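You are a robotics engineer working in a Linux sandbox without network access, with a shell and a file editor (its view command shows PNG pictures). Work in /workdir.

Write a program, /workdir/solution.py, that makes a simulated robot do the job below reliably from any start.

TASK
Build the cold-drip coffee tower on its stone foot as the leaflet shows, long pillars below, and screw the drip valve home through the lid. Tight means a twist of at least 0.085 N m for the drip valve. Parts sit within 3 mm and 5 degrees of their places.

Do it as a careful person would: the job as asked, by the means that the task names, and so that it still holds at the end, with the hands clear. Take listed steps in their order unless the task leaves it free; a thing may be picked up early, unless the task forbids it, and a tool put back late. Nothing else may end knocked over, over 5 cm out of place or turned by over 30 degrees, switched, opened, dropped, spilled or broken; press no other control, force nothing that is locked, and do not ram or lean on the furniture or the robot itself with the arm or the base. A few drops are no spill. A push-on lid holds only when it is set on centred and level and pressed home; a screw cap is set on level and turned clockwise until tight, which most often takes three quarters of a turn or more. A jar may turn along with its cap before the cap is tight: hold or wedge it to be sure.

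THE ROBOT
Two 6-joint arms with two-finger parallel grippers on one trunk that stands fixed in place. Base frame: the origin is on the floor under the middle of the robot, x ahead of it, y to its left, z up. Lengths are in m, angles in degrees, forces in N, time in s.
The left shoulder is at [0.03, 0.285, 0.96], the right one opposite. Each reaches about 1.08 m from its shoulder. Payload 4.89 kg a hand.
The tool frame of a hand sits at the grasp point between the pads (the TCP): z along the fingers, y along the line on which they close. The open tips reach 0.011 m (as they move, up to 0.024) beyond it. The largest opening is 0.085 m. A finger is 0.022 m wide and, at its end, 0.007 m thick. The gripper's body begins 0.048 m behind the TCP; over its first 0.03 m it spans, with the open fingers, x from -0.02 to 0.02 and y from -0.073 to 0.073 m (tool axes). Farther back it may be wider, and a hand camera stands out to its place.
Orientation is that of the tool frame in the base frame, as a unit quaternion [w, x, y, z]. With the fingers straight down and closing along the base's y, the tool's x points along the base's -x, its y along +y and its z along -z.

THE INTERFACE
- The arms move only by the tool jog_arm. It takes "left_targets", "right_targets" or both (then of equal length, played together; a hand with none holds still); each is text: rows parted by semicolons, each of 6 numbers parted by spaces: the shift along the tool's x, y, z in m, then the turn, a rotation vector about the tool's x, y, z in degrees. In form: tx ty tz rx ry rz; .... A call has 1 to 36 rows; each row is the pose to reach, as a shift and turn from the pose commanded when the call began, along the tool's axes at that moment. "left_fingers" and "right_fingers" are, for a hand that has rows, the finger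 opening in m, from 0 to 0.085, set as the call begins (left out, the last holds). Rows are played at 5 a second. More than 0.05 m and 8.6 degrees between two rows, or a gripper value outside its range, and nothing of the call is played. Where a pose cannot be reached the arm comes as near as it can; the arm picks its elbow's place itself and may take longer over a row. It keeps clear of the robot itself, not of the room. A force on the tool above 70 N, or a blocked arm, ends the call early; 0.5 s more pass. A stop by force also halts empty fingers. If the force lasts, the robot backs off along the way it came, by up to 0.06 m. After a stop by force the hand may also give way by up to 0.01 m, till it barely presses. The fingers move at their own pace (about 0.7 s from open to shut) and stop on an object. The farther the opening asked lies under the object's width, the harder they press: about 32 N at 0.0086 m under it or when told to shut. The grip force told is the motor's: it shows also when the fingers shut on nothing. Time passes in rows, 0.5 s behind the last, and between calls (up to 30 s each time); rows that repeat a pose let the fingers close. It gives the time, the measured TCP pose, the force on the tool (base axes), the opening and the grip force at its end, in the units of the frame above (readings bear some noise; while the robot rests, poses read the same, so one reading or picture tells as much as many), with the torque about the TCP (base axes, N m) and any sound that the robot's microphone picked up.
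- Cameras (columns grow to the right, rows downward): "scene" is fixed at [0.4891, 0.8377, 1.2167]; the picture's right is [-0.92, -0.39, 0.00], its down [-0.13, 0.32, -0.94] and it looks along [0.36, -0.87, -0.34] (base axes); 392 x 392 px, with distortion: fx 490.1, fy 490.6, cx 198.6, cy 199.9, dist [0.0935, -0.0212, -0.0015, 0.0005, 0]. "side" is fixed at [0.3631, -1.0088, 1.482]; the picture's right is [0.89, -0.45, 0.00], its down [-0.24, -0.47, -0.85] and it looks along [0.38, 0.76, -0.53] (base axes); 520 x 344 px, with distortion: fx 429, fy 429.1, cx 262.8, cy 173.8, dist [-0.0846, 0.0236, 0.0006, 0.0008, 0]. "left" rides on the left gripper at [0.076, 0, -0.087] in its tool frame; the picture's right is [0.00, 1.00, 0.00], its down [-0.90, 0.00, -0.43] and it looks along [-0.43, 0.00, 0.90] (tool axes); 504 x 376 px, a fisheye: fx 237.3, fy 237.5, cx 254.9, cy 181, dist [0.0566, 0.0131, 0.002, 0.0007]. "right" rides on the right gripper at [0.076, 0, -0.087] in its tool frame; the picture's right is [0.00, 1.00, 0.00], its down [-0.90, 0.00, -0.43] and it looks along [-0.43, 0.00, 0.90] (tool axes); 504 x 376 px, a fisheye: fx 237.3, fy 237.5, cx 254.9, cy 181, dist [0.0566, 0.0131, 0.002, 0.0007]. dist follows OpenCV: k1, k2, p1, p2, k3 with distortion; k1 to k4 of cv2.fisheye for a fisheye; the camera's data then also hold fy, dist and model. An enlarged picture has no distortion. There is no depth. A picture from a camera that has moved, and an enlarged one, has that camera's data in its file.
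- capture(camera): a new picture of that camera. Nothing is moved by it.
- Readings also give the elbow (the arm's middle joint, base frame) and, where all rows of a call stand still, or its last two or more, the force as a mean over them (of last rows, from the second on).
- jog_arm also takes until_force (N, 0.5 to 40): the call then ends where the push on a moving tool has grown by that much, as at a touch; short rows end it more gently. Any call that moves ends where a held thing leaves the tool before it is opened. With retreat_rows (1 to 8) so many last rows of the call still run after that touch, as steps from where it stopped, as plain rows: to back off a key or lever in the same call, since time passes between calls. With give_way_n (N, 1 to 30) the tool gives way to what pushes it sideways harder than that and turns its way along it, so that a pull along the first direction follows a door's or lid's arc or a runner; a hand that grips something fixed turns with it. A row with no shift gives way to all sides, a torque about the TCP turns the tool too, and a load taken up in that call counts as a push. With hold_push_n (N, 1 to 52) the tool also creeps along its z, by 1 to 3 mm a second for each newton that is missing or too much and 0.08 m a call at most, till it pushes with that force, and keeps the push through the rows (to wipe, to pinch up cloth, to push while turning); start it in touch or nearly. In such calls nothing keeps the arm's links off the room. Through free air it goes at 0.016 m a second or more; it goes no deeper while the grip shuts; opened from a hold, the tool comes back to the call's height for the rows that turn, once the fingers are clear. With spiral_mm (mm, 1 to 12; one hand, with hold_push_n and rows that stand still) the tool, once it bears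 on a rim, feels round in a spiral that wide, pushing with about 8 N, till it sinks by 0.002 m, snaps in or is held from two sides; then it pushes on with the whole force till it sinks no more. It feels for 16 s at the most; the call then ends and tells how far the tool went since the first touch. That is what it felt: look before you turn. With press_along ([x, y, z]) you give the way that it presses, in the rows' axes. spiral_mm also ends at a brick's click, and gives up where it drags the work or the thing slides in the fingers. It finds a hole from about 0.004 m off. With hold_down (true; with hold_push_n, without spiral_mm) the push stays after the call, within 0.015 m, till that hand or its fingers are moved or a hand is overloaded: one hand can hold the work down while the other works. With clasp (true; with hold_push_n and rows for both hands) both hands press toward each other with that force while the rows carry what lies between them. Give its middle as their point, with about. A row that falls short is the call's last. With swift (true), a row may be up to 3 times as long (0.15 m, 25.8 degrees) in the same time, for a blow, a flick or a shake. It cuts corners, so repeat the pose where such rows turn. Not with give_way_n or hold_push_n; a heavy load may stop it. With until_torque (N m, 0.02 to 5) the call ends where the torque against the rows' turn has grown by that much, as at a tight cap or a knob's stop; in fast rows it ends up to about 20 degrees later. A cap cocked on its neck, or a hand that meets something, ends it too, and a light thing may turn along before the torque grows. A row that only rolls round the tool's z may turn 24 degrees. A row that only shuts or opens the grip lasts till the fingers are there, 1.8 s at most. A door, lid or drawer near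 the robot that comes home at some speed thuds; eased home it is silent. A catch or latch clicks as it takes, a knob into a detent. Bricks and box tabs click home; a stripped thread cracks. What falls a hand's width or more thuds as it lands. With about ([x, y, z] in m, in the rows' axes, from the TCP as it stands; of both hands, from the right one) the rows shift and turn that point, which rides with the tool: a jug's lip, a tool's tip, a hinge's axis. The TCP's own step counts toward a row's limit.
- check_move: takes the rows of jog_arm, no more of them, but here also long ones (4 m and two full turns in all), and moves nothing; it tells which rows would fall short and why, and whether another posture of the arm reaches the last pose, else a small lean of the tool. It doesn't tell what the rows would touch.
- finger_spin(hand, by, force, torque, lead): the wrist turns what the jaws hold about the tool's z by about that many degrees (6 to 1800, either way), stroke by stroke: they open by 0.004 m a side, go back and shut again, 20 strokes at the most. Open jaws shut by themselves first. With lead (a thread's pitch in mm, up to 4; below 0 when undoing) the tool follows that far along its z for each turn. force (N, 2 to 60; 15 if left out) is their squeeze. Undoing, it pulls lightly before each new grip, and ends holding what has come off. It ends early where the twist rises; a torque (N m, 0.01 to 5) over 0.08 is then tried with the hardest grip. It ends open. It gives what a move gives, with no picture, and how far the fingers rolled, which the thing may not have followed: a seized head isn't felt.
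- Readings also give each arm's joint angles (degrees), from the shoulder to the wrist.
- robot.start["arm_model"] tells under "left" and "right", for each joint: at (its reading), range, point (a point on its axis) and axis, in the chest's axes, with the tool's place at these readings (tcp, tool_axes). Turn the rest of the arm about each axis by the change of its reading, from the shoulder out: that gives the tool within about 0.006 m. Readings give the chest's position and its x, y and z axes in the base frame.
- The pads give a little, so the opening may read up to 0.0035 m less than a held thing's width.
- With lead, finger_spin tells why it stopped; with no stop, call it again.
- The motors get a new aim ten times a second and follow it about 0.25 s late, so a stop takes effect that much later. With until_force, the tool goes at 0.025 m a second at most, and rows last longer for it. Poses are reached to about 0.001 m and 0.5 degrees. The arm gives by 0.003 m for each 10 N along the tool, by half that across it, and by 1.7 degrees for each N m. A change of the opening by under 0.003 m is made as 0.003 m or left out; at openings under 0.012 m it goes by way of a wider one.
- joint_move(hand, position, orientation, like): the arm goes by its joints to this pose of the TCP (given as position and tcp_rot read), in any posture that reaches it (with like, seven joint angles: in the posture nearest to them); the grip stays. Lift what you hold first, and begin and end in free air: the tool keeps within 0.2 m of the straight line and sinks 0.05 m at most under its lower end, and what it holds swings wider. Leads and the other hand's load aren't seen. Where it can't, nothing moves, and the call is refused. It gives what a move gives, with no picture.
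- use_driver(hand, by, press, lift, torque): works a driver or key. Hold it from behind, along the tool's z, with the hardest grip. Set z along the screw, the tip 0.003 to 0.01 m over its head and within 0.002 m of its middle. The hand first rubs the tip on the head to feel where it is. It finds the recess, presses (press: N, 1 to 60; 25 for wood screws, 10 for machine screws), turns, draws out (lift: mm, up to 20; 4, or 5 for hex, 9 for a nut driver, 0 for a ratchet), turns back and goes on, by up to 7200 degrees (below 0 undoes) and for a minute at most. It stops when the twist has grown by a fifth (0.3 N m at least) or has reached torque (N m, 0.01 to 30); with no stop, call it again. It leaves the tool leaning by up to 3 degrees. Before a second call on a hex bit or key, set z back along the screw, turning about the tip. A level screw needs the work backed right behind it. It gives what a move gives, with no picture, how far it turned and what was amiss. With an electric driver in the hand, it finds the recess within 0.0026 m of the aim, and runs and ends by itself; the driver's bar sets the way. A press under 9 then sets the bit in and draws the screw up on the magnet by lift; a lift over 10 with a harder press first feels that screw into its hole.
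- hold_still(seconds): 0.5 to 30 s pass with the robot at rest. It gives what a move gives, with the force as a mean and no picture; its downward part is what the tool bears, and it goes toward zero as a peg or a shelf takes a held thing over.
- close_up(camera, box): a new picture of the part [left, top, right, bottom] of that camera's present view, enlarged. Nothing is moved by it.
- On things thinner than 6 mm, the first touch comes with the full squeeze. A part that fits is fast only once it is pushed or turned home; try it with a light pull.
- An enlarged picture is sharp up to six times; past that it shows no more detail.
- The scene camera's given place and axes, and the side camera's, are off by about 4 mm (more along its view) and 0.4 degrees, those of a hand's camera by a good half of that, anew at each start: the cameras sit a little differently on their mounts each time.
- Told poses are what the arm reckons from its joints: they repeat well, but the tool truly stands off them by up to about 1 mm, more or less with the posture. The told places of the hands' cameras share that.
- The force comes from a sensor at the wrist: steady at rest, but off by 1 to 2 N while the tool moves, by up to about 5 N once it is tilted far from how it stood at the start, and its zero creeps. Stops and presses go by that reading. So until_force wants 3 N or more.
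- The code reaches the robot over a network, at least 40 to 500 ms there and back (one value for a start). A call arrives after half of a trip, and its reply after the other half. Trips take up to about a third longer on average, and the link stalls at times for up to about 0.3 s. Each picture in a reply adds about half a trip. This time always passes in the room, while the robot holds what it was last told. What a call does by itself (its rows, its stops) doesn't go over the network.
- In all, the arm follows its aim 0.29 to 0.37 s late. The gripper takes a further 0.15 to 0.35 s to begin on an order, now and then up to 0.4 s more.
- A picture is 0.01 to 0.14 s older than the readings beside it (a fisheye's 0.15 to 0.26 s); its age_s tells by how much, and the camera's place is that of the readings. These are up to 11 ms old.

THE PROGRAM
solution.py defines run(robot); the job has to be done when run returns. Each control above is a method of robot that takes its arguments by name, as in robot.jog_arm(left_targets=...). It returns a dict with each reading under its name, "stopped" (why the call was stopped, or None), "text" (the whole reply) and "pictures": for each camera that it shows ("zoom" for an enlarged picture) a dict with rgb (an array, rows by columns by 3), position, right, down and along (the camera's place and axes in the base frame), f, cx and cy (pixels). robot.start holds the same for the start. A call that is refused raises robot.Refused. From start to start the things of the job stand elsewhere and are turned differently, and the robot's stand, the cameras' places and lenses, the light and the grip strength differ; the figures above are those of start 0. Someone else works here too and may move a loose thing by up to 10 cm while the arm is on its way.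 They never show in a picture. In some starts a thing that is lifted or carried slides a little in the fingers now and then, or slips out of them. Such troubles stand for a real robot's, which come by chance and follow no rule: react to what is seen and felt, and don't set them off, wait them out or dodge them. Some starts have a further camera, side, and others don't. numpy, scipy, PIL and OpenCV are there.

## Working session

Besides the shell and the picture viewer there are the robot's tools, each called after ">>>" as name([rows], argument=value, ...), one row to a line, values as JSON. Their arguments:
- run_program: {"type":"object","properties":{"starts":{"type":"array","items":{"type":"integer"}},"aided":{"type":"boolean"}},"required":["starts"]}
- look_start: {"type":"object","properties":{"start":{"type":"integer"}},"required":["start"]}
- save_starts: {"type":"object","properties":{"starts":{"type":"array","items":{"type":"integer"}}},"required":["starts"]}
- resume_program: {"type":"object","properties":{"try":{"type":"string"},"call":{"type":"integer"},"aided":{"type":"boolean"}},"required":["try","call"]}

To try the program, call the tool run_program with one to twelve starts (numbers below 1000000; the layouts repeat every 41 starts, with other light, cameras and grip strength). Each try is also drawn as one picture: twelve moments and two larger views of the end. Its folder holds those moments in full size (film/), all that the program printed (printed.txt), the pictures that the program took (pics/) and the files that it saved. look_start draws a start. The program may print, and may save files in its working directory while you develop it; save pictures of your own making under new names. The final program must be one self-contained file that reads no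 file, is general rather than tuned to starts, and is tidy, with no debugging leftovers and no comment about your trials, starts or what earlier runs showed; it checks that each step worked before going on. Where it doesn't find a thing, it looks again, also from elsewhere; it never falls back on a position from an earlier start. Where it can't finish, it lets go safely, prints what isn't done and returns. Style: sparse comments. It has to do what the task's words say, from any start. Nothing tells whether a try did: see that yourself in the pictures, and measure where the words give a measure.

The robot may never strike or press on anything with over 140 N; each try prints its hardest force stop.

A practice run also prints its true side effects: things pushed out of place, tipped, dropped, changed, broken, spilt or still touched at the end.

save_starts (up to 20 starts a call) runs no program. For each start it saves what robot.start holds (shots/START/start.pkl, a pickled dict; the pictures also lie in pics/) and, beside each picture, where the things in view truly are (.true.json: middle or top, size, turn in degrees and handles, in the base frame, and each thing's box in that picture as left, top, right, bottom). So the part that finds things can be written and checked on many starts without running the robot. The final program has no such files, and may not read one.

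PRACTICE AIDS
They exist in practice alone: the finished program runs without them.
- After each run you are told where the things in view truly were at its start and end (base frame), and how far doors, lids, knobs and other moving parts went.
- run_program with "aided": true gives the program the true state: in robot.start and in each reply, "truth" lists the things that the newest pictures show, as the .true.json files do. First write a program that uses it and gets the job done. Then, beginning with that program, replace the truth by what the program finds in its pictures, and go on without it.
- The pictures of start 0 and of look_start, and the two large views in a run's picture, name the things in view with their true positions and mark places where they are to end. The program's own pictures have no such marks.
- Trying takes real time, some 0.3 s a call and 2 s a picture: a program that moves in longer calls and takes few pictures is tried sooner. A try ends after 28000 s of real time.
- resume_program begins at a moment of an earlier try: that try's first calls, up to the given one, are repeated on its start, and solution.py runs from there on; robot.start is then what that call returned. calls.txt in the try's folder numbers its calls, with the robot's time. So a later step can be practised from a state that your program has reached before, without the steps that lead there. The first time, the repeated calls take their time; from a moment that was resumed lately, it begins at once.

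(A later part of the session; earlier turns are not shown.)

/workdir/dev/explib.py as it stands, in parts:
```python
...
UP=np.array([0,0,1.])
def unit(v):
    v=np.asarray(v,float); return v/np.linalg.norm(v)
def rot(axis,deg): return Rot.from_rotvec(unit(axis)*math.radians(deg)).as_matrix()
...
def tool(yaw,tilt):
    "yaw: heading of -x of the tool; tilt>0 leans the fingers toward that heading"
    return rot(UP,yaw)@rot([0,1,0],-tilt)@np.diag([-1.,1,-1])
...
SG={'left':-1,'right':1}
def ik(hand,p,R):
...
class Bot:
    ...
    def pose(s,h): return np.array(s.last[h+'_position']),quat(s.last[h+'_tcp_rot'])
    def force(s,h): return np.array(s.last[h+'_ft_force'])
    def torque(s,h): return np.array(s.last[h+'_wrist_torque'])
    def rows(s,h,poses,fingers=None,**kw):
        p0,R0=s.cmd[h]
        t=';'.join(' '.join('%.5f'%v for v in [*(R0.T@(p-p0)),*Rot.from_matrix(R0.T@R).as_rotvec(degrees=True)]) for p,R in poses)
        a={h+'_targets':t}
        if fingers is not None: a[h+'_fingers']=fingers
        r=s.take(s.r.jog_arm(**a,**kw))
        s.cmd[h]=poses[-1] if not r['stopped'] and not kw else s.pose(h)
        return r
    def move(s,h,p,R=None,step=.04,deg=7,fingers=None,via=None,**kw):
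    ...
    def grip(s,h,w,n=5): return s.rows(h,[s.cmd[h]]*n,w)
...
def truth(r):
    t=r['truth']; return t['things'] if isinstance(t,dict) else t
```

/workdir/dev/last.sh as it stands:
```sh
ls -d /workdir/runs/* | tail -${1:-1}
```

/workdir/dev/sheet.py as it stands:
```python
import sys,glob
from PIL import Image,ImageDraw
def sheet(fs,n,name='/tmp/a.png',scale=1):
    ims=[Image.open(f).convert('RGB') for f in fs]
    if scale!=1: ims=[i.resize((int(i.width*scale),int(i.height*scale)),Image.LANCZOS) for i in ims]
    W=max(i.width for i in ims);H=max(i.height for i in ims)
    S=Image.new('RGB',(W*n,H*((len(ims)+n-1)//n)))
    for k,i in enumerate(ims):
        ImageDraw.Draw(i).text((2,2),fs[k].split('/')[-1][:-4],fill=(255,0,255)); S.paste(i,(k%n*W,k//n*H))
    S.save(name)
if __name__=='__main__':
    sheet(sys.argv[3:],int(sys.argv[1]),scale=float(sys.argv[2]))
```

View /tmp/a.png

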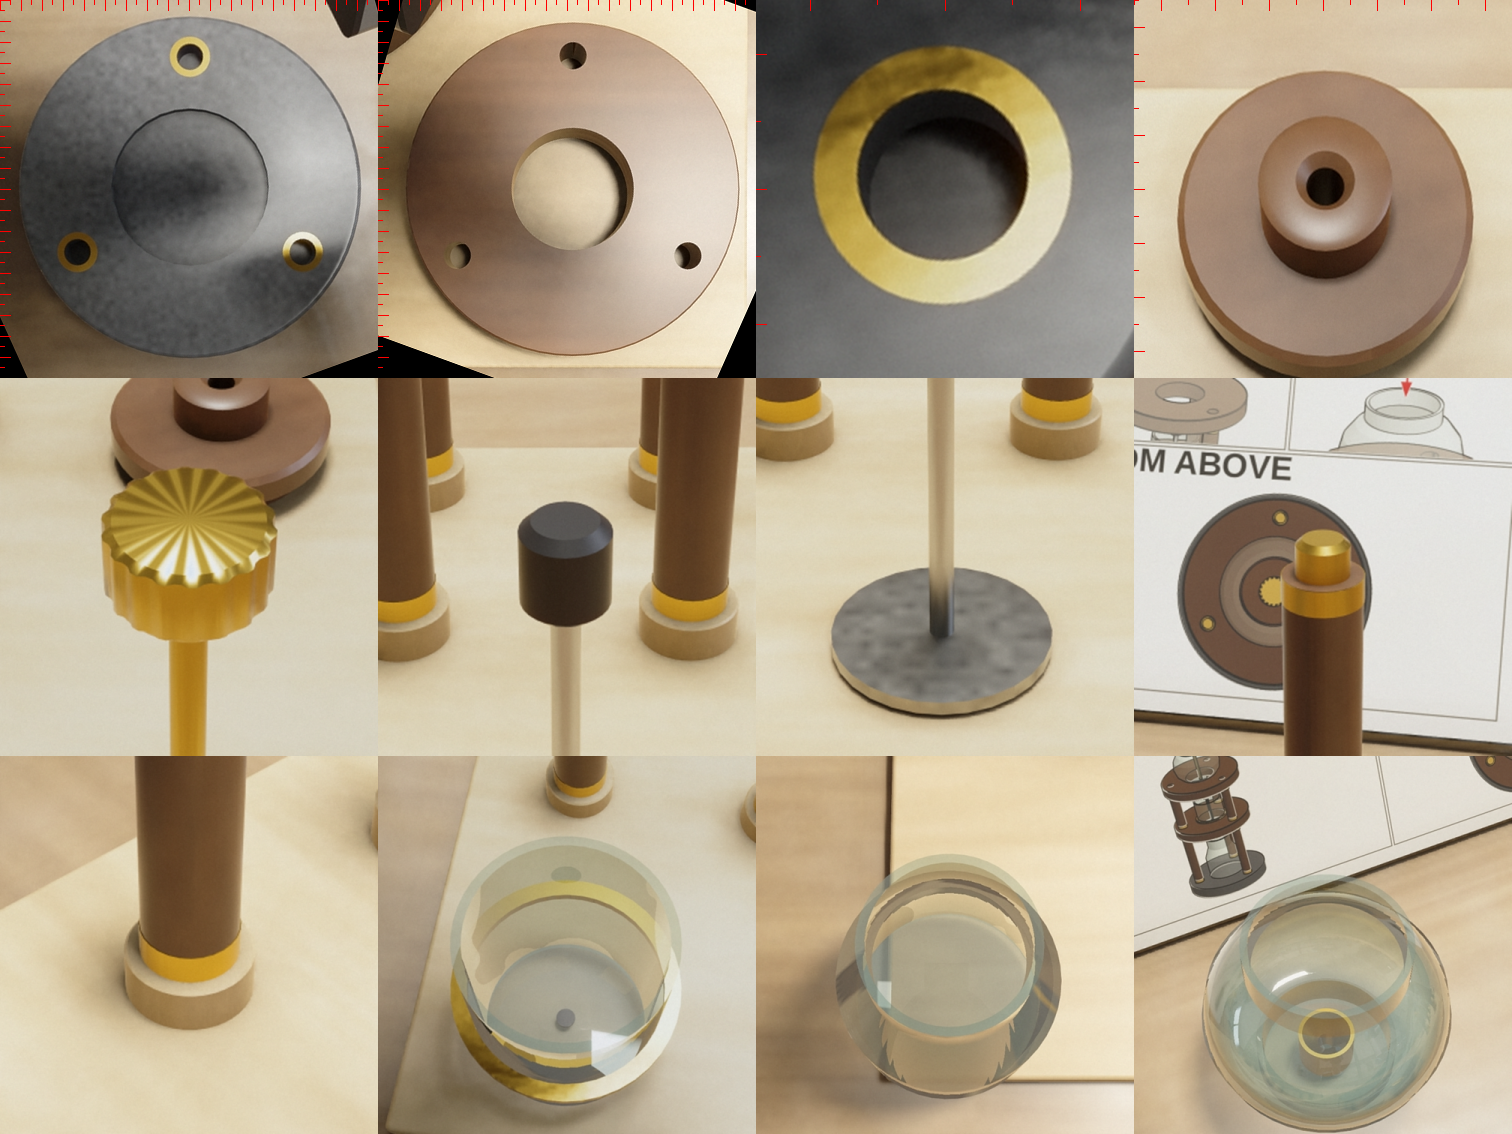

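```bash
cd /workdir/dev; cat > e4.py <<'EOF'
def tip(w): return .024-.057+math.sqrt(.057**2-(w/2-.006)**2)
def run(robot):
    b=Bot(robot); T=truth(robot.start)
    def get(n,k=0): return sorted([t for t in T if t['name']==n],key=lambda t:(t['centre'][0],-t['centre'][1]))[k]
    F=np.array(get('tower foot')['centre']); F[2]=0
    def fresh(h,t):
        r=robot.capture(camera=h); c=[u for u in truth(r) if u['name']==t['name']]
        return min(c,key=lambda u:np.linalg.norm(np.array(u['centre'])-t['centre'])) if c else t
    def pick(h,t,low,w,tilt,yaw,off=(0,0,0),safe=.98,extra=.02):
        R=tool(yaw,tilt); dz=tip(w)*math.cos(math.radians(tilt))+.008*math.sin(math.radians(tilt))
        for k in range(2):
            c=np.array(t['centre']); c[2]=t['foot_top_z'][0]
            p=c+off+UP*(low+dz)-np.array([*(R[:2,2]*(tip(w)-.008)),0])
            if k==0:
                q=b.cmd[h][0].copy(); q[2]=safe; b.move(h,q)
                b.move(h,[p[0],p[1],safe],R,fingers=min(.085,w+extra)); b.move(h,p+UP*.06); t=fresh(h,t)
        b.move(h,p+UP*.06); b.move(h,p+UP*.02); b.move(h,p,step=.01)
        r=b.grip(h,w-.012); print(t['name'],r[h+'_grip_width'],r[h+'_grip_force'])
        b.move(h,p+UP*.02,step=.01); b.move(h,[p[0],p[1],safe])
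        return R.T@(c-p),tilt,w
    def place(h,g,tgt,yaw,depth,safe=.98,extra=.012):
        R=tool(yaw,g[1]); p=np.array(tgt)-R@g[0]
        b.move(h,[p[0],p[1],safe],R); b.move(h,p+UP*(depth+.004)); b.rows(h,[b.cmd[h]]*3)
        f0=b.force(h); print('  hover err',np.round(b.pose(h)[0]-b.cmd[h][0],4),ik(h,*b.cmd[h])[1])
        r=b.move(h,p-UP*.003,step=.0012,until_force=5)
        print('  placed',np.round(b.pose(h)[0]-p,4),np.round(b.force(h)-f0,1),r['text'][:150].split('time_s')[0])
        r=b.rows(h,[b.cmd[h]]*3); print('  after',np.round(b.pose(h)[0]-p,4),np.round(b.force(h)-f0,1))
        b.grip(h,min(.085,g[2]+extra)); b.move(h,p+UP*.03,step=.015); b.move(h,[p[0],p[1],safe])
    def park(h): b.move(h,[.6,-SG[h]*.35,1.15],tool(0,15))
    park('right')
    g=pick('left',get('coffee carafe'),.071,.049,15,0); place('left',g,F+UP*.760,-25,.006); park('left')
    H=[F+rot(UP,a)@[.062,0,0] for a in (0,120,240)]
    for k in range(3):
        g=pick('right',get('long pillar',k),.095,.018,20,10,safe=1.03); place('right',g,H[k]+UP*.755,25,.009,safe=1.03)
    park('right')
    o=rot(UP,75)@[.0524,0,0]
    g=pick('left',get('ring shelf'),.002,.051,15,-15,off=o,extra=.012); place('left',g,F+UP*.873,-15,.009,extra=.008); park('left')
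    g=pick('right',get('grounds beaker'),.055,.055,15,10,safe=1.02); place('right',g,F+UP*.8545,25,.036,safe=1.02)
    g=pick('right',get('stemmed filter'),.078,.014,15,10,safe=1.05); place('right',g,F+UP*.8575,25,.02,safe=1.05)
    for k in range(3):
        g=pick('right',get('short pillar',k),.065,.018,20,10,safe=1.08); place('right',g,H[k]+UP*.882,25,.009,safe=1.08)
    park('right')
    g=pick('left',get('ring shelf',1),.002,.051,20,-15,off=o,extra=.012,safe=1.03); place('left',g,F+UP*.965,-15,.009,extra=.008,safe=1.03)
    g=pick('left',get('water globe'),.071,.057,30,-70,safe=1.1); place('left',g,F+UP*.967,-25,.016,safe=1.1); park('left')
    g=pick('right',get('globe lid'),.017,.025,15,0,safe=1.12); place('right',g,F+UP*1.0415,25,.008,safe=1.12)
    robot.capture(camera='right')
    g=pick('right',get('drip valve'),.094,.025,15,0,safe=1.12)
    print('G',g)
    R=tool(25,15); p=F+UP*1.075-R@g[0]; b.move('right',[.7,-.3,p[2]],R); b.move('right',p)
    robot.capture(camera='right')
EOF
cat explib.py e4.py > ../solution.py
```

```text
(no output)
```

>>> run_program(starts=[29], aided=true)

```text
start 29: the program ran to its end; ended at 457 s after 256 calls; force stops 0; side effects: tower valve is still touched; picture: runs/007_start29/film.png
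truly, at the start (base frame, m): tower foot middle [0.785, -0.03, 0.752], turned -90.0 degrees; long pillar middle [0.895, -0.195, 0.812], turned -90.0 degrees; long pillar middle [0.895, -0.265, 0.812], turned -90.0 degrees; long pillar middle [0.895, -0.335, 0.812], turned -90.0 degrees; ring shelf middle [0.782, 0.179, 0.757], turned -90.0 degrees; short pillar middle [0.83, -0.195, 0.795], turned -90.0 degrees; short pillar middle [0.83, -0.265, 0.795], turned -90.0 degrees; short pillar middle [0.83, -0.335, 0.795], turned -90.0 degrees; ring shelf middle [0.918, 0.311, 0.757], turned -90.0 degrees; coffee carafe middle [0.724, 0.377, 0.791], turned -159.0 degrees; grounds beaker middle [0.744, -0.205, 0.786], turned -90.0 degrees; stemmed filter middle [0.742, -0.305, 0.793], turned -90.0 degrees; water globe middle [0.949, 0.004, 0.781], turned 129.0 degrees; globe lid middle [0.885, -0.409, 0.761], turned 109.0 degrees; drip valve middle [0.742, -0.4, 0.803], turned 90.0 degrees; wide glassware board middle [0.85, 0.245, 0.744], turned -90.0 degrees
truly, at the end (base frame, m): tower foot middle [0.785, -0.03, 0.752], turned -90.0 degrees; long pillar middle [0.832, -0.048, 0.818], turned -76.0 degrees; long pillar middle [0.743, 0.012, 0.82], turned -71.0 degrees; long pillar middle [0.754, -0.084, 0.819], turned -75.0 degrees; ring shelf middle [0.859, 0.077, 0.82], turned 52.0 degrees; short pillar middle [0.869, 0.005, 0.749], turned 21.0 degrees; short pillar middle [0.821, 0.144, 0.775], turned -147.0 degrees; short pillar middle [0.854, 0.176, 0.771], turned 24.0 degrees; ring shelf middle [0.852, 0.159, 0.757], turned -126.0 degrees; coffee carafe middle [0.787, -0.028, 0.805], turned -168.0 degrees; grounds beaker middle [0.864, 0.083, 0.812],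 turned 13.0 degrees; stemmed filter middle [0.9, 0.138, 0.781], turned -16.0 degrees; water globe middle [0.941, -0.011, 0.781], turned 143.0 degrees; globe lid middle [0.771, -0.03, 0.86], turned 134.0 degrees; drip valve middle [0.784, -0.03, 1.129], turned 115.0 degrees
.1320480832851042
STOP stopped in row 16 (right hand): the force on the tool changed by as much as was asked; the commanded pose now lies on the row's line, as far along as the tool got
  placed [-0.0004  0.0001  0.0019] [-0.4 -0.5  0.8] 
  after [-0.0004  0.0001  0.0019] [-0.7 -0.6  0.8]
stemmed filter 0.0148 26.7
  hover err [ 0.0008  0.0003 -0.0003] 0.12846811629957555
STOP stopped in row 3 (right hand): the force on the tool changed by as much as was asked; the commanded pose now lies on the row's line, as far along as the tool got
  placed [ 0.0004 -0.0002  0.002 ] [0.  0.3 0.8] 
  after [ 0.0004 -0.0003  0.002 ] [0.1 0.3 0.4]
short pillar 0.0177 26.3
  hover err [-0.0005  0.0002 -0.    ] 0.09828867849141232
STOP stopped in row 14 (right hand): the force on the tool changed by as much as was asked; the commanded pose now lies on the row's line, as far along as the tool got
  placed [-0.0005  0.      0.0011] [ 0.3 -0.3  1.7] 
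  after [-0.0005  0.      0.0011] [ 0.2 -0.2  1.2]
short pillar 0.0177 26.6
  hover err [ 0.     -0.0006  0.0004] 0.15011936025175743
STOP stopped in row 14 (right hand): the force on the tool changed by as much as was asked; the commanded pose now lies on the row's line, as far along as the tool got
  placed [ 0.0003 -0.0001  0.0015] [-0.1  0.7  1.8] 
  after [ 0.0003 -0.0001  0.0015] [0.1 0.5 1.1]
short pillar 0.0177 27.1
  hover err [-0.0006  0.0002 -0.    ] 0.20120723448344413
STOP stopped in row 7 (right hand): the force on the tool changed by as much as was asked; the commanded pose now lies on the row's line, as far along as the tool got
  placed [-0.0006  0.0002  0.0102] [-0.3 -0.4  0.4] 
  after [-0.0006  0.0002  0.0102] [-0.3 -0.5 -0.3]
ring shelf 0.0517 27.2
  hover err [-0.0019 -0.     -0.0022] 0.12643435250935264
STOP stopped in row 7 (left hand): the force on the tool changed by as much as was asked; the commanded pose now lies on the row's line, as far along as the tool got
  placed [-0.0016  0.0003  0.0076] [-0.2 -0.2  0.8] 
  after [-0.0018  0.0002  0.0083] [-0.1  0.2  2.2]
water globe 0.0456 1.8
  hover err [-0.0227 -0.029   0.0012] 0.12950982181660053
  placed [-0.0233 -0.0289 -0.0015] [0.1 0.4 0. ] 
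  after [-0.0233 -0.0288 -0.0016] [-0.1  0.   0.1]
globe lid 0.0248 26.5
  hover err [-0.0001 -0.0004 -0.0008] 0.08354486521318616
  placed [ 0.0001 -0.0005 -0.0038] [-0.8  0.3  0. ] 
  after [ 0.0001 -0.0005 -0.0037] [-0.9  0.3  0.1]
drip valve 0.0248 27.4
G (array([0.02686489, 0.        , 0.1158893 ]), 15, 0.025)
```

```bash
cd /workdir; cut -c1-150 $(dev/last.sh)/printed.txt | grep -v STOP | head -28; python3 -c "
from PIL import Image
i=Image.open('$(dev/last.sh)/film.png'); i.crop((0,0,1280,600)).save('/tmp/a.png')"
```

```text
coffee carafe 0.0496 26.8
  hover err [ 0.0001 -0.0001  0.0001] 0.12821516179731796
  placed [ 0.     -0.     -0.0004] [ 0.2 -0.5  1.3] 
  after [ 0.     -0.     -0.0004] [ 0.2 -0.2  1. ]
long pillar 0.0177 26.5
  hover err [-0.001   0.0003  0.0007] 0.12164319692459913
  placed [-0.0009  0.0002  0.001 ] [0.1 0.4 1.3] 
  after [-0.0009  0.0002  0.001 ] [0.1 0.3 1. ]
long pillar 0.0177 26.7
  hover err [ 0.      0.0004 -0.0002] 0.17531304569975326
  placed [-0.0001  0.0003  0.0085] [0.  0.6 0.2] 
  after [0.     0.0004 0.0088] [0.1 0.6 0.2]
long pillar 0.0177 26.9
  hover err [-0.0007 -0.     -0.0003] 0.228662505958533
  placed [ 0.0003 -0.0002  0.0002] [-0.2  0.4  1.6] 
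  after [ 0.0004 -0.0001  0.0002] [-0.1  0.3  0.9]
ring shelf 0.0512 26.7
  hover err [-0.0003 -0.0003 -0.0013] 0.13116357125993072
  placed [-0.     -0.0003  0.0019] [ 0.1 -0.6  1.9] 
  after [-0.0001 -0.0003  0.0019] [-0.5 -0.5  3.2]
grounds beaker 0.0553 26.5
  hover err [-0.0002  0.0009  0.0007] 0.1320480832851042
  placed [-0.0004  0.0001  0.0019] [-0.4 -0.5  0.8] 
  after [-0.0004  0.0001  0.0019] [-0.7 -0.6  0.8]
stemmed filter 0.0148 26.7
  hover err [ 0.0008  0.0003 -0.0003] 0.12846811629957555
  placed [ 0.0004 -0.0002  0.002 ] [0.  0.3 0.8] 
  after [ 0.0004 -0.0003  0.002 ] [0.1 0.3 0.4]
```

View /tmp/a.png

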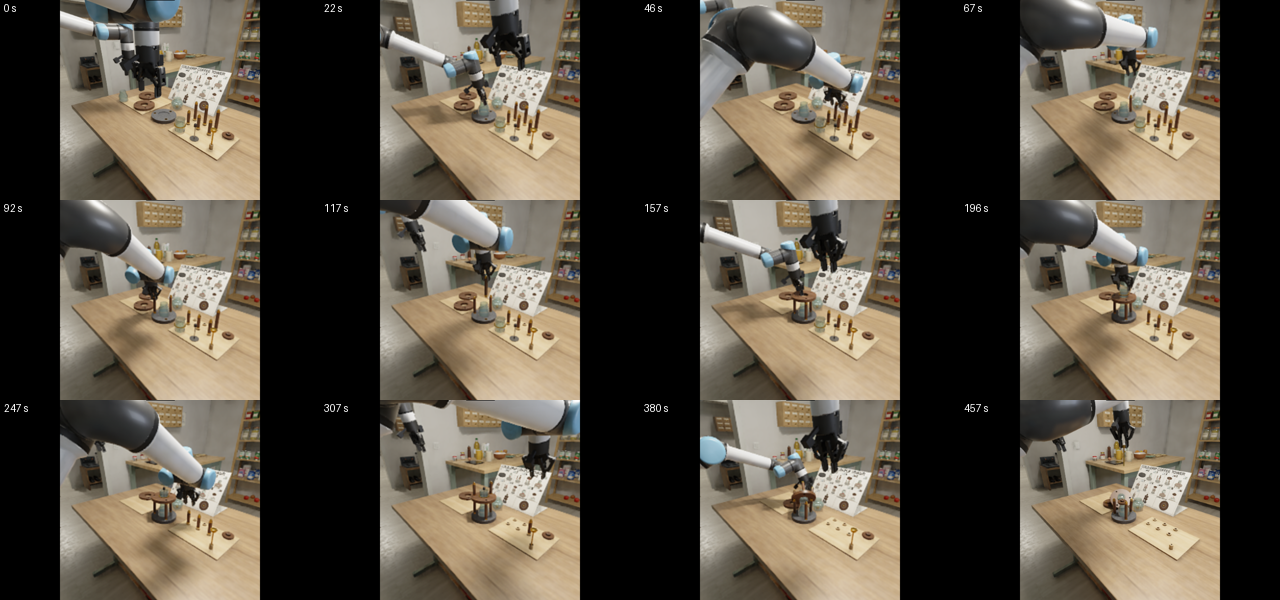

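```bash
cd /workdir/dev; python3 - <<'EOF'
s=open('e4.py').read()
head=s[:s.index("    park('right')\n")]
open('e5.py','w').write(head+'''
    h='right'; park('left')
    def fine(p,R):
        b.move(h,p,R); b.rows(h,[b.cmd[h]]*2)
        for k in range(2):
            q,Q=b.pose(h); c,C=b.cmd[h]
            b.rows(h,[(c+p-q,R@Q.T@C)]*3)
    H=[F+rot(UP,a)@[.062,0,0] for a in (0,120,240)]
    g=pick('right',get('long pillar',1),.095,.018,20,10,safe=1.03)
    R=tool(25,20); p=H[1]+UP*.755-R@g[0]
    b.move(h,[p[0],p[1],1.03],R)
    for d in [(0,0),(1,0),(-1,0),(0,1),(0,-1),(2,0),(-2,0),(0,2),(0,-2),(3,0),(-3,0),(0,3),(0,-3)]:
        q=p+[d[0]*.001,d[1]*.001,0]
        fine(q+UP*.012,R); e=b.pose(h)[0]-q
        r=b.rows(h,[(b.cmd[h][0]-UP*.001*k,b.cmd[h][1]) for k in range(1,15)],until_force=6)
        print(d,np.round(e*1000,1),np.round((b.pose(h)[0]-p)*1000,1),np.round(b.force(h),1),r['time_s'])
        b.move(h,b.cmd[h][0]+UP*.012,step=.006)
    for d in [(3,0),(0,-3),(-3,2)]:
        q=p+[d[0]*.001,d[1]*.001,0]
        fine(q+UP*.011,R)
        r=b.rows(h,[b.cmd[h]]*3,hold_push_n=8,spiral_mm=5,press_along=list(R.T@-UP))
        print(d,np.round((b.pose(h)[0]-p)*1000,1),np.round(b.force(h),1),r['time_s'],r['stopped'],[k for k in r if not k.startswith(('left','right','chest'))])
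        b.move(h,b.cmd[h][0]+UP*.012,step=.006)
''')
EOF
cat explib.py e5.py > ../solution.py
```

```text
(no output)
```

>>> run_program(starts=[29], aided=true)

```text
start 29: the program ran to its end; ended at 224 s after 108 calls; force stops 0; side effects: tower long is still touched; picture: runs/008_start29/film.png
truly, at the start (base frame, m): tower foot middle [0.785, -0.03, 0.752], turned -90.0 degrees; long pillar middle [0.895, -0.195, 0.812], turned -90.0 degrees; long pillar middle [0.895, -0.265, 0.812], turned -90.0 degrees; long pillar middle [0.895, -0.335, 0.812], turned -90.0 degrees; ring shelf middle [0.782, 0.179, 0.757], turned -90.0 degrees; short pillar middle [0.83, -0.195, 0.795], turned -90.0 degrees; short pillar middle [0.83, -0.265, 0.795], turned -90.0 degrees; short pillar middle [0.83, -0.335, 0.795], turned -90.0 degrees; ring shelf middle [0.918, 0.311, 0.757], turned -90.0 degrees; coffee carafe middle [0.724, 0.377, 0.791], turned -159.0 degrees; grounds beaker middle [0.744, -0.205, 0.786], turned -90.0 degrees; stemmed filter middle [0.742, -0.305, 0.793], turned -90.0 degrees; water globe middle [0.949, 0.004, 0.781], turned 129.0 degrees; globe lid middle [0.885, -0.409, 0.761], turned 109.0 degrees; drip valve middle [0.742, -0.4, 0.803], turned 90.0 degrees; wide glassware board middle [0.85, 0.245, 0.744], turned -90.0 degrees
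truly, at the end (base frame, m): tower foot middle [0.785, -0.03, 0.752], turned -90.0 degrees; long pillar middle [0.895, -0.195, 0.812], turned -90.0 degrees; long pillar middle [0.745, 0.027, 0.835], turned -51.0 degrees; long pillar middle [0.895, -0.335, 0.812], turned -90.0 degrees; ring shelf middle [0.782, 0.179, 0.757], turned -90.0 degrees; short pillar middle [0.83, -0.195, 0.795], turned -90.0 degrees; short pillar middle [0.83, -0.265, 0.795], turned -90.0 degrees; short pillar middle [0.83, -0.335, 0.795], turned -90.0 degrees; ring shelf middle [0.918, 0.311, 0.757], turned -90.0 degrees; coffee carafe middle [0.724, 0.377, 0.791], turned -159.0 degrees; grounds beaker middle [0.744, -0.205, 0.786], turned -90.0 degrees; stemmed filter middle [0.742, -0.305, 0.793], turned -90.0 degrees; water globe middle [0.949, 0.004, 0.781], turned 129.0 degrees; globe lid middle [0.885, -0.409, 0.761], turned 109.0 degrees; drip valve middle [0.742, -0.4, 0.803], turned 90.0 degrees; wide glassware board middle [0.85, 0.245, 0.744], turned -90.0 degrees
long pillar 0.0177 26.7
(0, 0) [ 0.   0.3 12.5] [0.  0.2 0.9] [0.  0.9 0.1] 30.4
(1, 0) [-0.8 -0.2 12.5] [ 0.4 -0.4  8.1] [-0.9  0.5 -1.1] 40.0
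(-1, 0) [ 0.3  0.2 12.2] [-0.6 -0.2  1.2] [-0.1  0.6  0.3] 50.8
(0, 1) [-0.3  0.1 12. ] [-0.3  0.3  1.2] [-0.4  0.6  0.3] 61.8
(0, -1) [-0.4 -0.1 12.3] [-0.3 -1.2  9.6] [-0.4  0.9  0.8] 71.1
(2, 0) [ 0.  -0.2 11.7] [1.8 0.6 1.3] [-0.1  0.5  0.6] 82.0
(-2, 0) [ 0.1 -0.2 12.5] [-1.6 -0.5  9.5] [-0.6  0.9  0.8] 91.6
(0, 2) [ 0.8  0.  12.3] [1.2 1.8 8.3] [ 0.6 -0.1  0.1] 101.0
(0, -2) [ 0.2  0.7 11.7] [ 0.4 -1.3  9.5] [-0.1  0.5  0.2] 110.3
(3, 0) [-0.7 -0.4 12.5] [ 2.8 -0.4  9.5] [-0.1  1.1 -0.1] 119.7
(-3, 0) [ 0.3 -0.1 11.8] [-2.6 -0.3  9.3] [-0.1  0.3  0.3] 128.9
(0, 3) [-1.3  0.1 11.7] [-1.   3.   9.4] [-0.9  0.9  0. ] 138.2
(0, -3) [-0.1  0.2 11.7] [ 0.1 -2.9  9.6] [-0.1  0.6 -0.1] 147.5
(3, 0) [ 5.3  5.5 -1.2] [-0.9 -2.6  7. ] 172.9 None ['stopped', 'text', 'time_s', 'the right tool went since the first touch', 'truth', 'pictures']
(0, -3) [-4.9 -1.4  4.2] [ 0.7 -3.6  6. ] 197.5 None ['stopped', 'text', 'time_s', 'the right tool went since the first touch', 'truth', 'pictures']
(-3, 2) [-8.3  1.   1.8] [ 2.6 -3.3  7.6] 222.3 None ['stopped', 'text', 'time_s', 'the right tool went since the first touch', 'truth', 'pictures']
```

```bash
cd /workdir; cat $(dev/last.sh)/printed.txt | head -12
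```

```text
long pillar 0.0177 26.7
(0, 0) [ 0.   0.3 12.5] [0.  0.2 0.9] [0.  0.9 0.1] 30.4
(1, 0) [-0.8 -0.2 12.5] [ 0.4 -0.4  8.1] [-0.9  0.5 -1.1] 40.0
(-1, 0) [ 0.3  0.2 12.2] [-0.6 -0.2  1.2] [-0.1  0.6  0.3] 50.8
(0, 1) [-0.3  0.1 12. ] [-0.3  0.3  1.2] [-0.4  0.6  0.3] 61.8
(0, -1) [-0.4 -0.1 12.3] [-0.3 -1.2  9.6] [-0.4  0.9  0.8] 71.1
(2, 0) [ 0.  -0.2 11.7] [1.8 0.6 1.3] [-0.1  0.5  0.6] 82.0
(-2, 0) [ 0.1 -0.2 12.5] [-1.6 -0.5  9.5] [-0.6  0.9  0.8] 91.6
(0, 2) [ 0.8  0.  12.3] [1.2 1.8 8.3] [ 0.6 -0.1  0.1] 101.0
(0, -2) [ 0.2  0.7 11.7] [ 0.4 -1.3  9.5] [-0.1  0.5  0.2] 110.3
(3, 0) [-0.7 -0.4 12.5] [ 2.8 -0.4  9.5] [-0.1  1.1 -0.1] 119.7
(-3, 0) [ 0.3 -0.1 11.8] [-2.6 -0.3  9.3] [-0.1  0.3  0.3] 128.9
```

```bash
cd /workdir/dev; python3 - <<'EOF'
s=open('e4.py').read()
a=s.index("    def place("); c=s.index("    def park(")
s=s[:a]+'''    def place(h,g,tgt,yaw,depth,safe=.98,extra=.012,let=True):
        R=tool(yaw,g[1]); p=np.array(tgt)-R@g[0]
        b.move(h,[p[0],p[1],safe],R)
        for d in [(0,0),(0,1.5),(1.5,0),(0,-1.5),(-1.5,0),(2,2),(-2,2),(-2,-2),(2,-2)]:
            b.move(h,p+UP*(depth+.004)+[d[0]*.001,d[1]*.001,0],R); b.rows(h,[b.cmd[h]]*2)
            f0=b.force(h); q,Q=b.pose(h); e=q+Q@g[0]-tgt
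            c=b.cmd[h][0]-[e[0]-d[0]*.001,e[1]-d[1]*.001,0]
            n=int((depth+.009)/.0015)
            r=b.rows(h,[(c-UP*.0015*k,R) for k in range(min(n,36))],until_force=12)
            q,Q=b.pose(h); e2=q+Q@g[0]-tgt
            print('  ',d,np.round(e*1000,1),np.round(e2*1000,1),np.round(b.force(h)-f0,1),r['time_s'])
            if e2[2]<.0035: break
        if not let: return
        b.grip(h,min(.085,g[2]+extra)); b.move(h,p+UP*.03,step=.015); b.move(h,[p[0],p[1],safe])
'''+s[c:]
s=s.replace("    park('right')\n    g=pick('left',get('coffee","""    park('right')
    h='right'; b.move(h,[.72,-.2,.95],tool(20,20)); b.rows(h,[b.cmd[h]]*3); p0=b.cmd[h][0]
    for ax in (0,1):
        o=[]
        for d in [0,.3,.6,.9,1.2,1.5,1.8,1.5,1.2,.9,.6,.3,0,0,0,0]:
            b.rows(h,[(p0+np.eye(3)[ax]*d*.001,b.cmd[h][1])]); o.append(np.round((b.pose(h)[0]-p0)*1000,1))
        print(np.array(o).T)
    park('right')
    g=pick('left',get('water globe'),.071,.057,25,-25); place('left',g,[.6,.15,.74],-25,.004)
    G=dict(get('water globe')); G['centre']=[.6,.15,.781]
    g=pick('left',get('coffee""")
s=s.replace("get('water globe'),.071,.057,30,-70","G,.071,.057,15,-15")
s=s[:s.index("    R=tool(25,15); p=F+UP*1.075")]+"""    R=tool(25,15); p=F+UP*1.075-R@g[0]; b.move('right',[.68,-.35,p[2]],R); b.move('right',p)
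    robot.capture(camera='right')
"""
open('e6.py','w').write(s)
EOF
cat explib.py e6.py > ../solution.py
```

```text
(no output)
```

>>> run_program(starts=[29], aided=true)

```text
start 29: the program ran to its end; ended at 553 s after 320 calls; force stops 0; side effects: tower valve is still touched; picture: runs/009_start29/film.png
truly, at the start (base frame, m): tower foot middle [0.785, -0.03, 0.752], turned -90.0 degrees; long pillar middle [0.895, -0.195, 0.812], turned -90.0 degrees; long pillar middle [0.895, -0.265, 0.812], turned -90.0 degrees; long pillar middle [0.895, -0.335, 0.812], turned -90.0 degrees; ring shelf middle [0.782, 0.179, 0.757], turned -90.0 degrees; short pillar middle [0.83, -0.195, 0.795], turned -90.0 degrees; short pillar middle [0.83, -0.265, 0.795], turned -90.0 degrees; short pillar middle [0.83, -0.335, 0.795], turned -90.0 degrees; ring shelf middle [0.918, 0.311, 0.757], turned -90.0 degrees; coffee carafe middle [0.724, 0.377, 0.791], turned -159.0 degrees; grounds beaker middle [0.744, -0.205, 0.786], turned -90.0 degrees; stemmed filter middle [0.742, -0.305, 0.793], turned -90.0 degrees; water globe middle [0.949, 0.004, 0.781], turned 129.0 degrees; globe lid middle [0.885, -0.409, 0.761], turned 109.0 degrees; drip valve middle [0.742, -0.4, 0.803], turned 90.0 degrees; wide glassware board middle [0.85, 0.245, 0.744], turned -90.0 degrees
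truly, at the end (base frame, m): tower foot middle [0.785, -0.03, 0.752], turned -90.0 degrees; long pillar middle [0.809, 0.02, 0.773], turned 44.0 degrees; long pillar middle [0.703, 0.068, 0.762], turned -169.0 degrees; long pillar middle [0.569, -0.007, 0.749], turned -54.0 degrees; ring shelf middle [0.657, 0.083, 0.768], turned -95.0 degrees; short pillar middle [0.816, -0.084, 0.773], turned 132.0 degrees; short pillar middle [0.755, 0.023, 0.802], turned -95.0 degrees; short pillar middle [0.745, -0.121, 0.767], turned 38.0 degrees; ring shelf middle [0.784, -0.031, 0.835], turned -92.0 degrees; coffee carafe middle [0.784, -0.029, 0.803], turned 177.0 degrees; grounds beaker middle [0.639, 0.097, 0.798], turned -98.0 degrees; stemmed filter middle [0.672, -0.161, 0.755], turned -45.0 degrees; water globe middle [0.792, -0.042, 0.886], turned 122.0 degrees; globe lid middle [0.744, -0.001, 0.884], turned -134.0 degrees; drip valve middle [0.782, -0.032, 1.13], turned 115.0 degrees
[[-0.5 -0.5  0.5  0.9  0.9  0.9  0.9  0.9  0.9  0.9  0.9  0.3 -0.4 -0.4
  -0.4 -0.4]
 [-0.3 -0.3  0.4 -0.2 -0.2 -0.2 -0.2 -0.2 -0.2 -0.2 -0.2  0.3 -0.3 -0.2
  -0.2 -0.2]
 [ 0.3  0.3  0.5  0.6  0.5  0.5  0.5  0.5  0.5  0.5  0.5  0.1  0.1  0.1
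   0.1  0.1]]
[[-0.4 -0.4  0.5  0.5 -0.4 -0.4 -0.4 -0.4 -0.4 -0.4  0.4  0.3 -0.6 -0.6
  -0.5 -0.5]
 [-0.2 -0.2  0.4  0.4  1.2  1.2  1.2  1.2  1.2  1.2  0.5  0.5 -0.3 -0.2
  -0.2 -0.2]
 [ 0.1  0.1  0.3  0.2  0.3  0.3  0.3  0.3  0.3  0.3  0.3  0.3  0.1  0.2
   0.2  0.2]]
water globe 0.0559 27.0
   (0, 0) [-0.6 -0.5  8.1] [0.6 0.1 0.6] [-1.3  0.4  5.6] 66.9
coffee carafe 0.0496 26.1
   (0, 0) [-1.5 -0.9  7. ] [ 0.8  0.4 -2. ] [-0.6  1.8  7.6] 96.0
long pillar 0.0177 27.1
   (0, 0) [-0.5  0.1 13.7] [ 0.5 -0.4  1.1] [-0.9 -0.1  3.7] 130.7
long pillar 0.0177 27.0
   (0, 0) [-0.5  0.6 10.5] [-0.  -0.  -1.8] [-1.1  0.4  6.4] 159.1
long pillar 0.0177 26.5
   (0, 0) [ 0.8  0.1 10.5] [ 0.4 -0.1 -1.7] [0.1 0.  6.7] 190.8
ring shelf 0.0517 26.8
   (0, 0) [ 0.7 -1.   9.2] [ 0.1  0.3 -0. ] [ 1.  -0.9  9.5] 225.7
grounds beaker 0.0553 26.5
   (0, 0) [-0.3 -0.2 36.9] [ 0.4  0.  19.8] [ 0.4  0.  -0.4] 260.1
   (0, 1.5) [-0.5  1.1 40.4] [ 0.7  1.7 24.4] [-0.9  0.1  2.1] 267.0
   (1.5, 0) [ 0.6 -0.5 39.6] [ 1.9  0.9 33.9] [-0.8 -0.6  2. ] 272.5
   (0, -1.5) [-0.1 -1.1 39.7] [ 0.8 -1.7 33.6] [-1.4  0.2  2.1] 278.1
   (-1.5, 0) [-2.7 -0.9 39.6] [-0.5  1.2 32.9] [-0.4 -0.5  1.6] 283.7
   (2, 2) [ 1.1  1.3 39.6] [ 2.2  2.9 33.7] [ 0.  -0.3  2.2] 289.2
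   (-2, 2) [-1.9  1.4 39.8] [-2.   2.1 33.6] [-0.7 -0.2  2.5] 294.7
   (-2, -2) [-2.1 -2.3 40.1] [-1.6 -1.8 32.1] [-0.9  0.   1.1] 300.2
   (2, -2) [ 1.3 -2.5 39.9] [ 2.7 -1.1 33.4] [-0.8 -0.1  1.7] 306.0
stemmed filter 0.0148 26.7
   (0, 0) [ 0.2  1.5 33.2] [-0.6  0.3 26.7] [  0.3  -0.7 -13.7] 334.5
   (0, 1.5) [ 0.2 -1.  22.8] [ 0.   1.6 -3.2] [0.4 0.1 1.4] 341.6
short pillar 0.0177 27.0
   (0, 0) [ 0.2  0.3 12.6] [-0.1 -0.1 -2.4] [ 0.3  0.4 -0.4] 369.8
short pillar 0.0177 26.5
   (0, 0) [ 0.2  0.1 13. ] [-0.1 -0.5 -2.3] [-0.2  0.   0.3] 399.0
short pillar 0.0177 26.8
   (0, 0) [-0.3  0.4 13.1] [ 1.  -0.1 -1.8] [0.  0.8 1. ] 428.8
ring shelf 0.0517 26.7
   (0, 0) [-1.9  0.2  6. ] [ 0.1 -0.1 -9.2] [-0.1  0.4  0.4] 462.1
water globe 0.0568 26.4
   (0, 0) [-0.3 -0.1 20. ] [ 0.3 -0.  -2.6] [0.7 0.2 0.4] 492.9
globe lid 0.0248 27.1
   (0, 0) [-0.7 -0.4 11.9] [ 0.   0.4 -3. ] [-0.4  1.  -0.4] 526.1
drip valve 0.0248 26.6
G (array([0.02686489, 0.        , 0.1158893 ]), 15, 0.025)
```

```bash
cd /workdir; cat $(dev/last.sh)/printed.txt | head -45; tail -3 $(dev/last.sh)/calls.txt
```

```text
[[-0.5 -0.5  0.5  0.9  0.9  0.9  0.9  0.9  0.9  0.9  0.9  0.3 -0.4 -0.4
  -0.4 -0.4]
 [-0.3 -0.3  0.4 -0.2 -0.2 -0.2 -0.2 -0.2 -0.2 -0.2 -0.2  0.3 -0.3 -0.2
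  -0.2 -0.2]
 [ 0.3  0.3  0.5  0.6  0.5  0.5  0.5  0.5  0.5  0.5  0.5  0.1  0.1  0.1
   0.1  0.1]]
[[-0.4 -0.4  0.5  0.5 -0.4 -0.4 -0.4 -0.4 -0.4 -0.4  0.4  0.3 -0.6 -0.6
  -0.5 -0.5]
 [-0.2 -0.2  0.4  0.4  1.2  1.2  1.2  1.2  1.2  1.2  0.5  0.5 -0.3 -0.2
  -0.2 -0.2]
 [ 0.1  0.1  0.3  0.2  0.3  0.3  0.3  0.3  0.3  0.3  0.3  0.3  0.1  0.2
   0.2  0.2]]
water globe 0.0559 27.0
   (0, 0) [-0.6 -0.5  8.1] [0.6 0.1 0.6] [-1.3  0.4  5.6] 66.9
coffee carafe 0.0496 26.1
   (0, 0) [-1.5 -0.9  7. ] [ 0.8  0.4 -2. ] [-0.6  1.8  7.6] 96.0
long pillar 0.0177 27.1
   (0, 0) [-0.5  0.1 13.7] [ 0.5 -0.4  1.1] [-0.9 -0.1  3.7] 130.7
long pillar 0.0177 27.0
   (0, 0) [-0.5  0.6 10.5] [-0.  -0.  -1.8] [-1.1  0.4  6.4] 159.1
long pillar 0.0177 26.5
   (0, 0) [ 0.8  0.1 10.5] [ 0.4 -0.1 -1.7] [0.1 0.  6.7] 190.8
ring shelf 0.0517 26.8
   (0, 0) [ 0.7 -1.   9.2] [ 0.1  0.3 -0. ] [ 1.  -0.9  9.5] 225.7
grounds beaker 0.0553 26.5
   (0, 0) [-0.3 -0.2 36.9] [ 0.4  0.  19.8] [ 0.4  0.  -0.4] 260.1
   (0, 1.5) [-0.5  1.1 40.4] [ 0.7  1.7 24.4] [-0.9  0.1  2.1] 267.0
   (1.5, 0) [ 0.6 -0.5 39.6] [ 1.9  0.9 33.9] [-0.8 -0.6  2. ] 272.5
   (0, -1.5) [-0.1 -1.1 39.7] [ 0.8 -1.7 33.6] [-1.4  0.2  2.1] 278.1
   (-1.5, 0) [-2.7 -0.9 39.6] [-0.5  1.2 32.9] [-0.4 -0.5  1.6] 283.7
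   (2, 2) [ 1.1  1.3 39.6] [ 2.2  2.9 33.7] [ 0.  -0.3  2.2] 289.2
   (-2, 2) [-1.9  1.4 39.8] [-2.   2.1 33.6] [-0.7 -0.2  2.5] 294.7
   (-2, -2) [-2.1 -2.3 40.1] [-1.6 -1.8 32.1] [-0.9  0.   1.1] 300.2
   (2, -2) [ 1.3 -2.5 39.9] [ 2.7 -1.1 33.4] [-0.8 -0.1  1.7] 306.0
stemmed filter 0.0148 26.7
   (0, 0) [ 0.2  1.5 33.2] [-0.6  0.3 26.7] [  0.3  -0.7 -13.7] 334.5
   (0, 1.5) [ 0.2 -1.  22.8] [ 0.   1.6 -3.2] [0.4 0.1 1.4] 341.6
short pillar 0.0177 27.0
   (0, 0) [ 0.2  0.3 12.6] [-0.1 -0.1 -2.4] [ 0.3  0.4 -0.4] 369.8
short pillar 0.0177 26.5
   (0, 0) [ 0.2  0.1 13. ] [-0.1 -0.5 -2.3] [-0.2  0.   0.3] 399.0
short pillar 0.0177 26.8
   (0, 0) [-0.3  0.4 13.1] [ 1.  -0.1 -1.8] [0.  0.8 1. ] 428.8
ring shelf 0.0517 26.7
   (0, 0) [-1.9  0.2  6. ] [ 0.1 -0.1 -9.2] [-0.1  0.4  0.4] 462.1
318 549.4 s jog_arm
319 552.1 s jog_arm
320 552.4 s capture
```

```bash
cd /workdir/dev; cat >> explib.py <<'EOF'
def campose(pos,along,down):
    al=unit(along); dn=unit(np.array(down)-al*(al@down)); rt=np.cross(dn,al)
    C=np.array([[0,1,0],[-.902,0,-.4316],[-.4316,0,.902]])
    R=np.array([rt,dn,al]).T@C
    return np.array(pos)-R@[.076,0,-.087],R
def look(b,h,tgt,az,el,dd,size):
    tgt=np.array(tgt); d=rot(UP,az)@rot([0,1,0],el)@[1,0,0]
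    P,RR=campose(tgt-d*dd,d,rot(UP,az)@rot([0,1,0],el)@UP)
    b.move(h,P,RR); b.rows(h,[b.cmd[h]]*3)
    half=max(32,237*size/dd*.55)
    return b.r.close_up(camera=h,box=[255-half,181-half,255+half,181+half])
EOF
grep -n " 260.1 s" $(./last.sh)/calls.txt; cat > e7.py <<'EOF'
def run(robot):
    b=Bot(robot)
    r=look(b,'left',[.785,-.03,.88],-60,8,.4,.22)
    print([(t['name'],t['centre'],t['tilt']) for t in truth(r)])
    print(b.force('right'),b.torque('right'),b.last['right_grip_width'])
    h='right'
    for k in range(5):
        b.rows(h,[(b.cmd[h][0]-UP*.001,b.cmd[h][1])]*2); print(b.pose(h)[0],b.force(h),b.torque(h))
    r=robot.close_up(camera='right',box=[155,80,355,280])
EOF
cat explib.py e7.py > ../solution.py
```

```text
155:155 260.1 s jog_arm
```

>>> resume_program(try="runs/009_start29", call=155, aided=true)

```text
start 29: the program ran to its end; ended at 272 s after 9 calls; force stops 0; side effects: tower beaker is still touched; picture: runs/010_start29/film.png
truly, at the start (base frame, m): tower foot middle [0.785, -0.03, 0.752], turned -90.0 degrees; long pillar middle [0.895, -0.195, 0.812], turned -90.0 degrees; long pillar middle [0.895, -0.265, 0.812], turned -90.0 degrees; long pillar middle [0.895, -0.335, 0.812], turned -90.0 degrees; ring shelf middle [0.782, 0.179, 0.757], turned -90.0 degrees; short pillar middle [0.83, -0.195, 0.795], turned -90.0 degrees; short pillar middle [0.83, -0.265, 0.795], turned -90.0 degrees; short pillar middle [0.83, -0.335, 0.795], turned -90.0 degrees; ring shelf middle [0.918, 0.311, 0.757], turned -90.0 degrees; coffee carafe middle [0.724, 0.377, 0.791], turned -159.0 degrees; grounds beaker middle [0.744, -0.205, 0.786], turned -90.0 degrees; stemmed filter middle [0.742, -0.305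, 0.793], turned -90.0 degrees; water globe middle [0.949, 0.004, 0.781], turned 129.0 degrees; globe lid middle [0.885, -0.409, 0.761], turned 109.0 degrees; drip valve middle [0.742, -0.4, 0.803], turned 90.0 degrees; wide glassware board middle [0.85, 0.245, 0.744], turned -90.0 degrees
truly, at the end (base frame, m): tower foot middle [0.785, -0.03, 0.752], turned -90.0 degrees; long pillar middle [0.849, -0.029, 0.819], turned -75.0 degrees; long pillar middle [0.756, 0.024, 0.819], turned -75.0 degrees; long pillar middle [0.756, -0.083, 0.819], turned -75.0 degrees; ring shelf middle [0.789, -0.028, 0.883], turned -90.0 degrees; short pillar middle [0.83, -0.195, 0.795], turned -90.0 degrees; short pillar middle [0.83, -0.265, 0.795], turned -90.0 degrees; short pillar middle [0.83, -0.335, 0.795], turned -90.0 degrees; ring shelf middle [0.918, 0.311, 0.757], turned -90.0 degrees; coffee carafe middle [0.785, -0.029, 0.803], turned 176.0 degrees; grounds beaker middle [0.787, -0.029, 0.91], turned -74.0 degrees; stemmed filter middle [0.742, -0.305, 0.793], turned -90.0 degrees; water globe middle [0.601, 0.15, 0.781], turned 129.0 degrees; globe lid middle [0.885, -0.409, 0.761], turned 109.0 degrees; drip valve middle [0.742, -0.4, 0.803], turned 90.0 degrees; wide glassware board middle [0.85, 0.245, 0.744], turned -90.0 degrees
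[('tower foot', [0.785, -0.03, 0.752], 0), ('long pillar', [0.849, -0.029, 0.819], 2), ('long pillar', [0.756, 0.024, 0.819], 2), ('long pillar', [0.756, -0.083, 0.819], 2), ('ring shelf', [0.789, -0.028, 0.883], 0), ('short pillar', [0.83, -0.195, 0.795], 0), ('short pillar', [0.83, -0.265, 0.795], 0), ('short pillar', [0.83, -0.335, 0.795], 0), ('ring shelf', [0.918, 0.311, 0.757], 0), ('coffee carafe', [0.785, -0.029, 0.803], 0), ('grounds beaker', [0.787, -0.029, 0.915], 4), ('stemmed filter', [0.742, -0.305, 0.793], 0), ('water globe', [0.601, 0.15, 0.781], 0), ('globe lid', [0.885, -0.409, 0.761], 0), ('drip valve', [0.742, -0.4, 0.803], 0), ('wide glassware board', [0.85, 0.245, 0.744], 0)]
[-0.6  0.1 -1.5] [-0.08  0.   -0.01] 0.0553
[ 0.7829 -0.0309  0.9492] [-0.5  0.3 -0.9] [-0.1   0.01 -0.01]
[ 0.7828 -0.031   0.9489] [-0.2  0.5 -1.1] [-0.14  0.05 -0.02]
[ 0.7828 -0.0311  0.9478] [-0.5  0.7 -0.9] [-0.16  0.02 -0.02]
[ 0.7828 -0.0311  0.9463] [-0.5  0.4 -1.1] [-0.1   0.01 -0.01]
[ 0.7828 -0.0311  0.9459] [-0.5  0.4 -0.9] [-0.1   0.02 -0.01]
```

```bash
cd /workdir; python3 dev/sheet.py 2 1 $(ls $(dev/last.sh)/pics/*zoom.png | tail -2)
```

```text
(no output)
```

View /tmp/a.png

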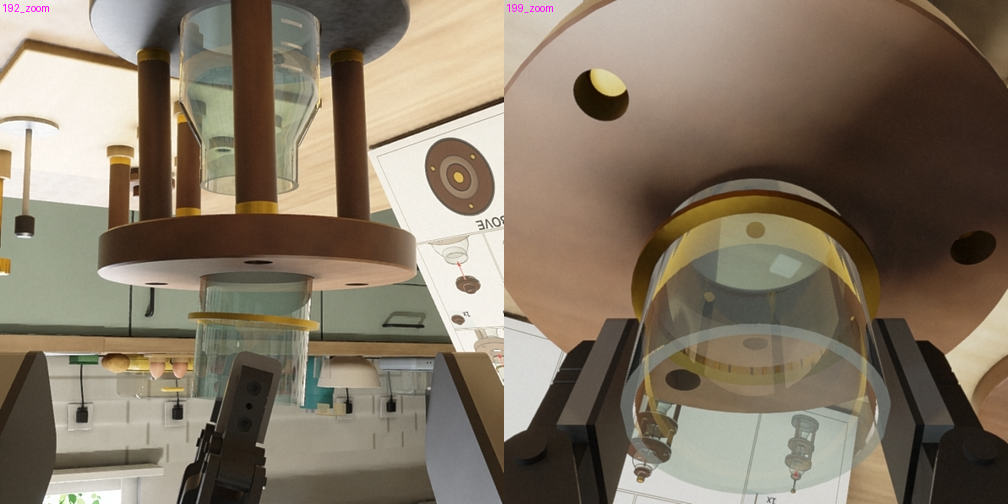

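```bash
cd /workdir/dev; python3 - <<'EOF'
s=open('e6.py').read()
s=s[:s.index("    park('right')\n    h='right'")].replace('until_force=12','until_force=6')
s+='''    park('right')
    F=np.array([.62,-.05,0])
    g=pick('left',get('water globe'),.071,.057,25,-25); place('left',g,F+UP*.74,-25,.004); park('left')
    def tr(n):
        r=robot.capture(camera='right'); return [(t['name'][-5:],t['centre'],t['foot_top_z'],t['yaw'],t['tilt']) for t in truth(r) if t['name'] in n]
    print(tr(['water globe']))
    g=pick('right',get('globe lid'),.017,.025,15,0); place('right',g,F+UP*.8145,25,.008)
    print(tr(['water globe','globe lid']))
    g=pick('right',get('drip valve'),.094,.025,0,0)
    h='right'; R=tool(25,0); p=F+UP*.842-R@g[0]; b.move(h,[p[0],p[1],.98],R); b.move(h,p+UP*.003)
    print(tr(['water globe','globe lid','drip valve']))
    for k in range(5):
        r=b.move(h,b.cmd[h][0]-UP*.025,step=.0015,until_force=5); print(b.pose(h)[0]+R@g[0],b.force(h))
        if r['stopped']: break
    print(tr(['water globe','globe lid','drip valve']))
'''
open('e8.py','w').write(s)
EOF
cat explib.py e8.py > ../solution.py
```

```text
(no output)
```

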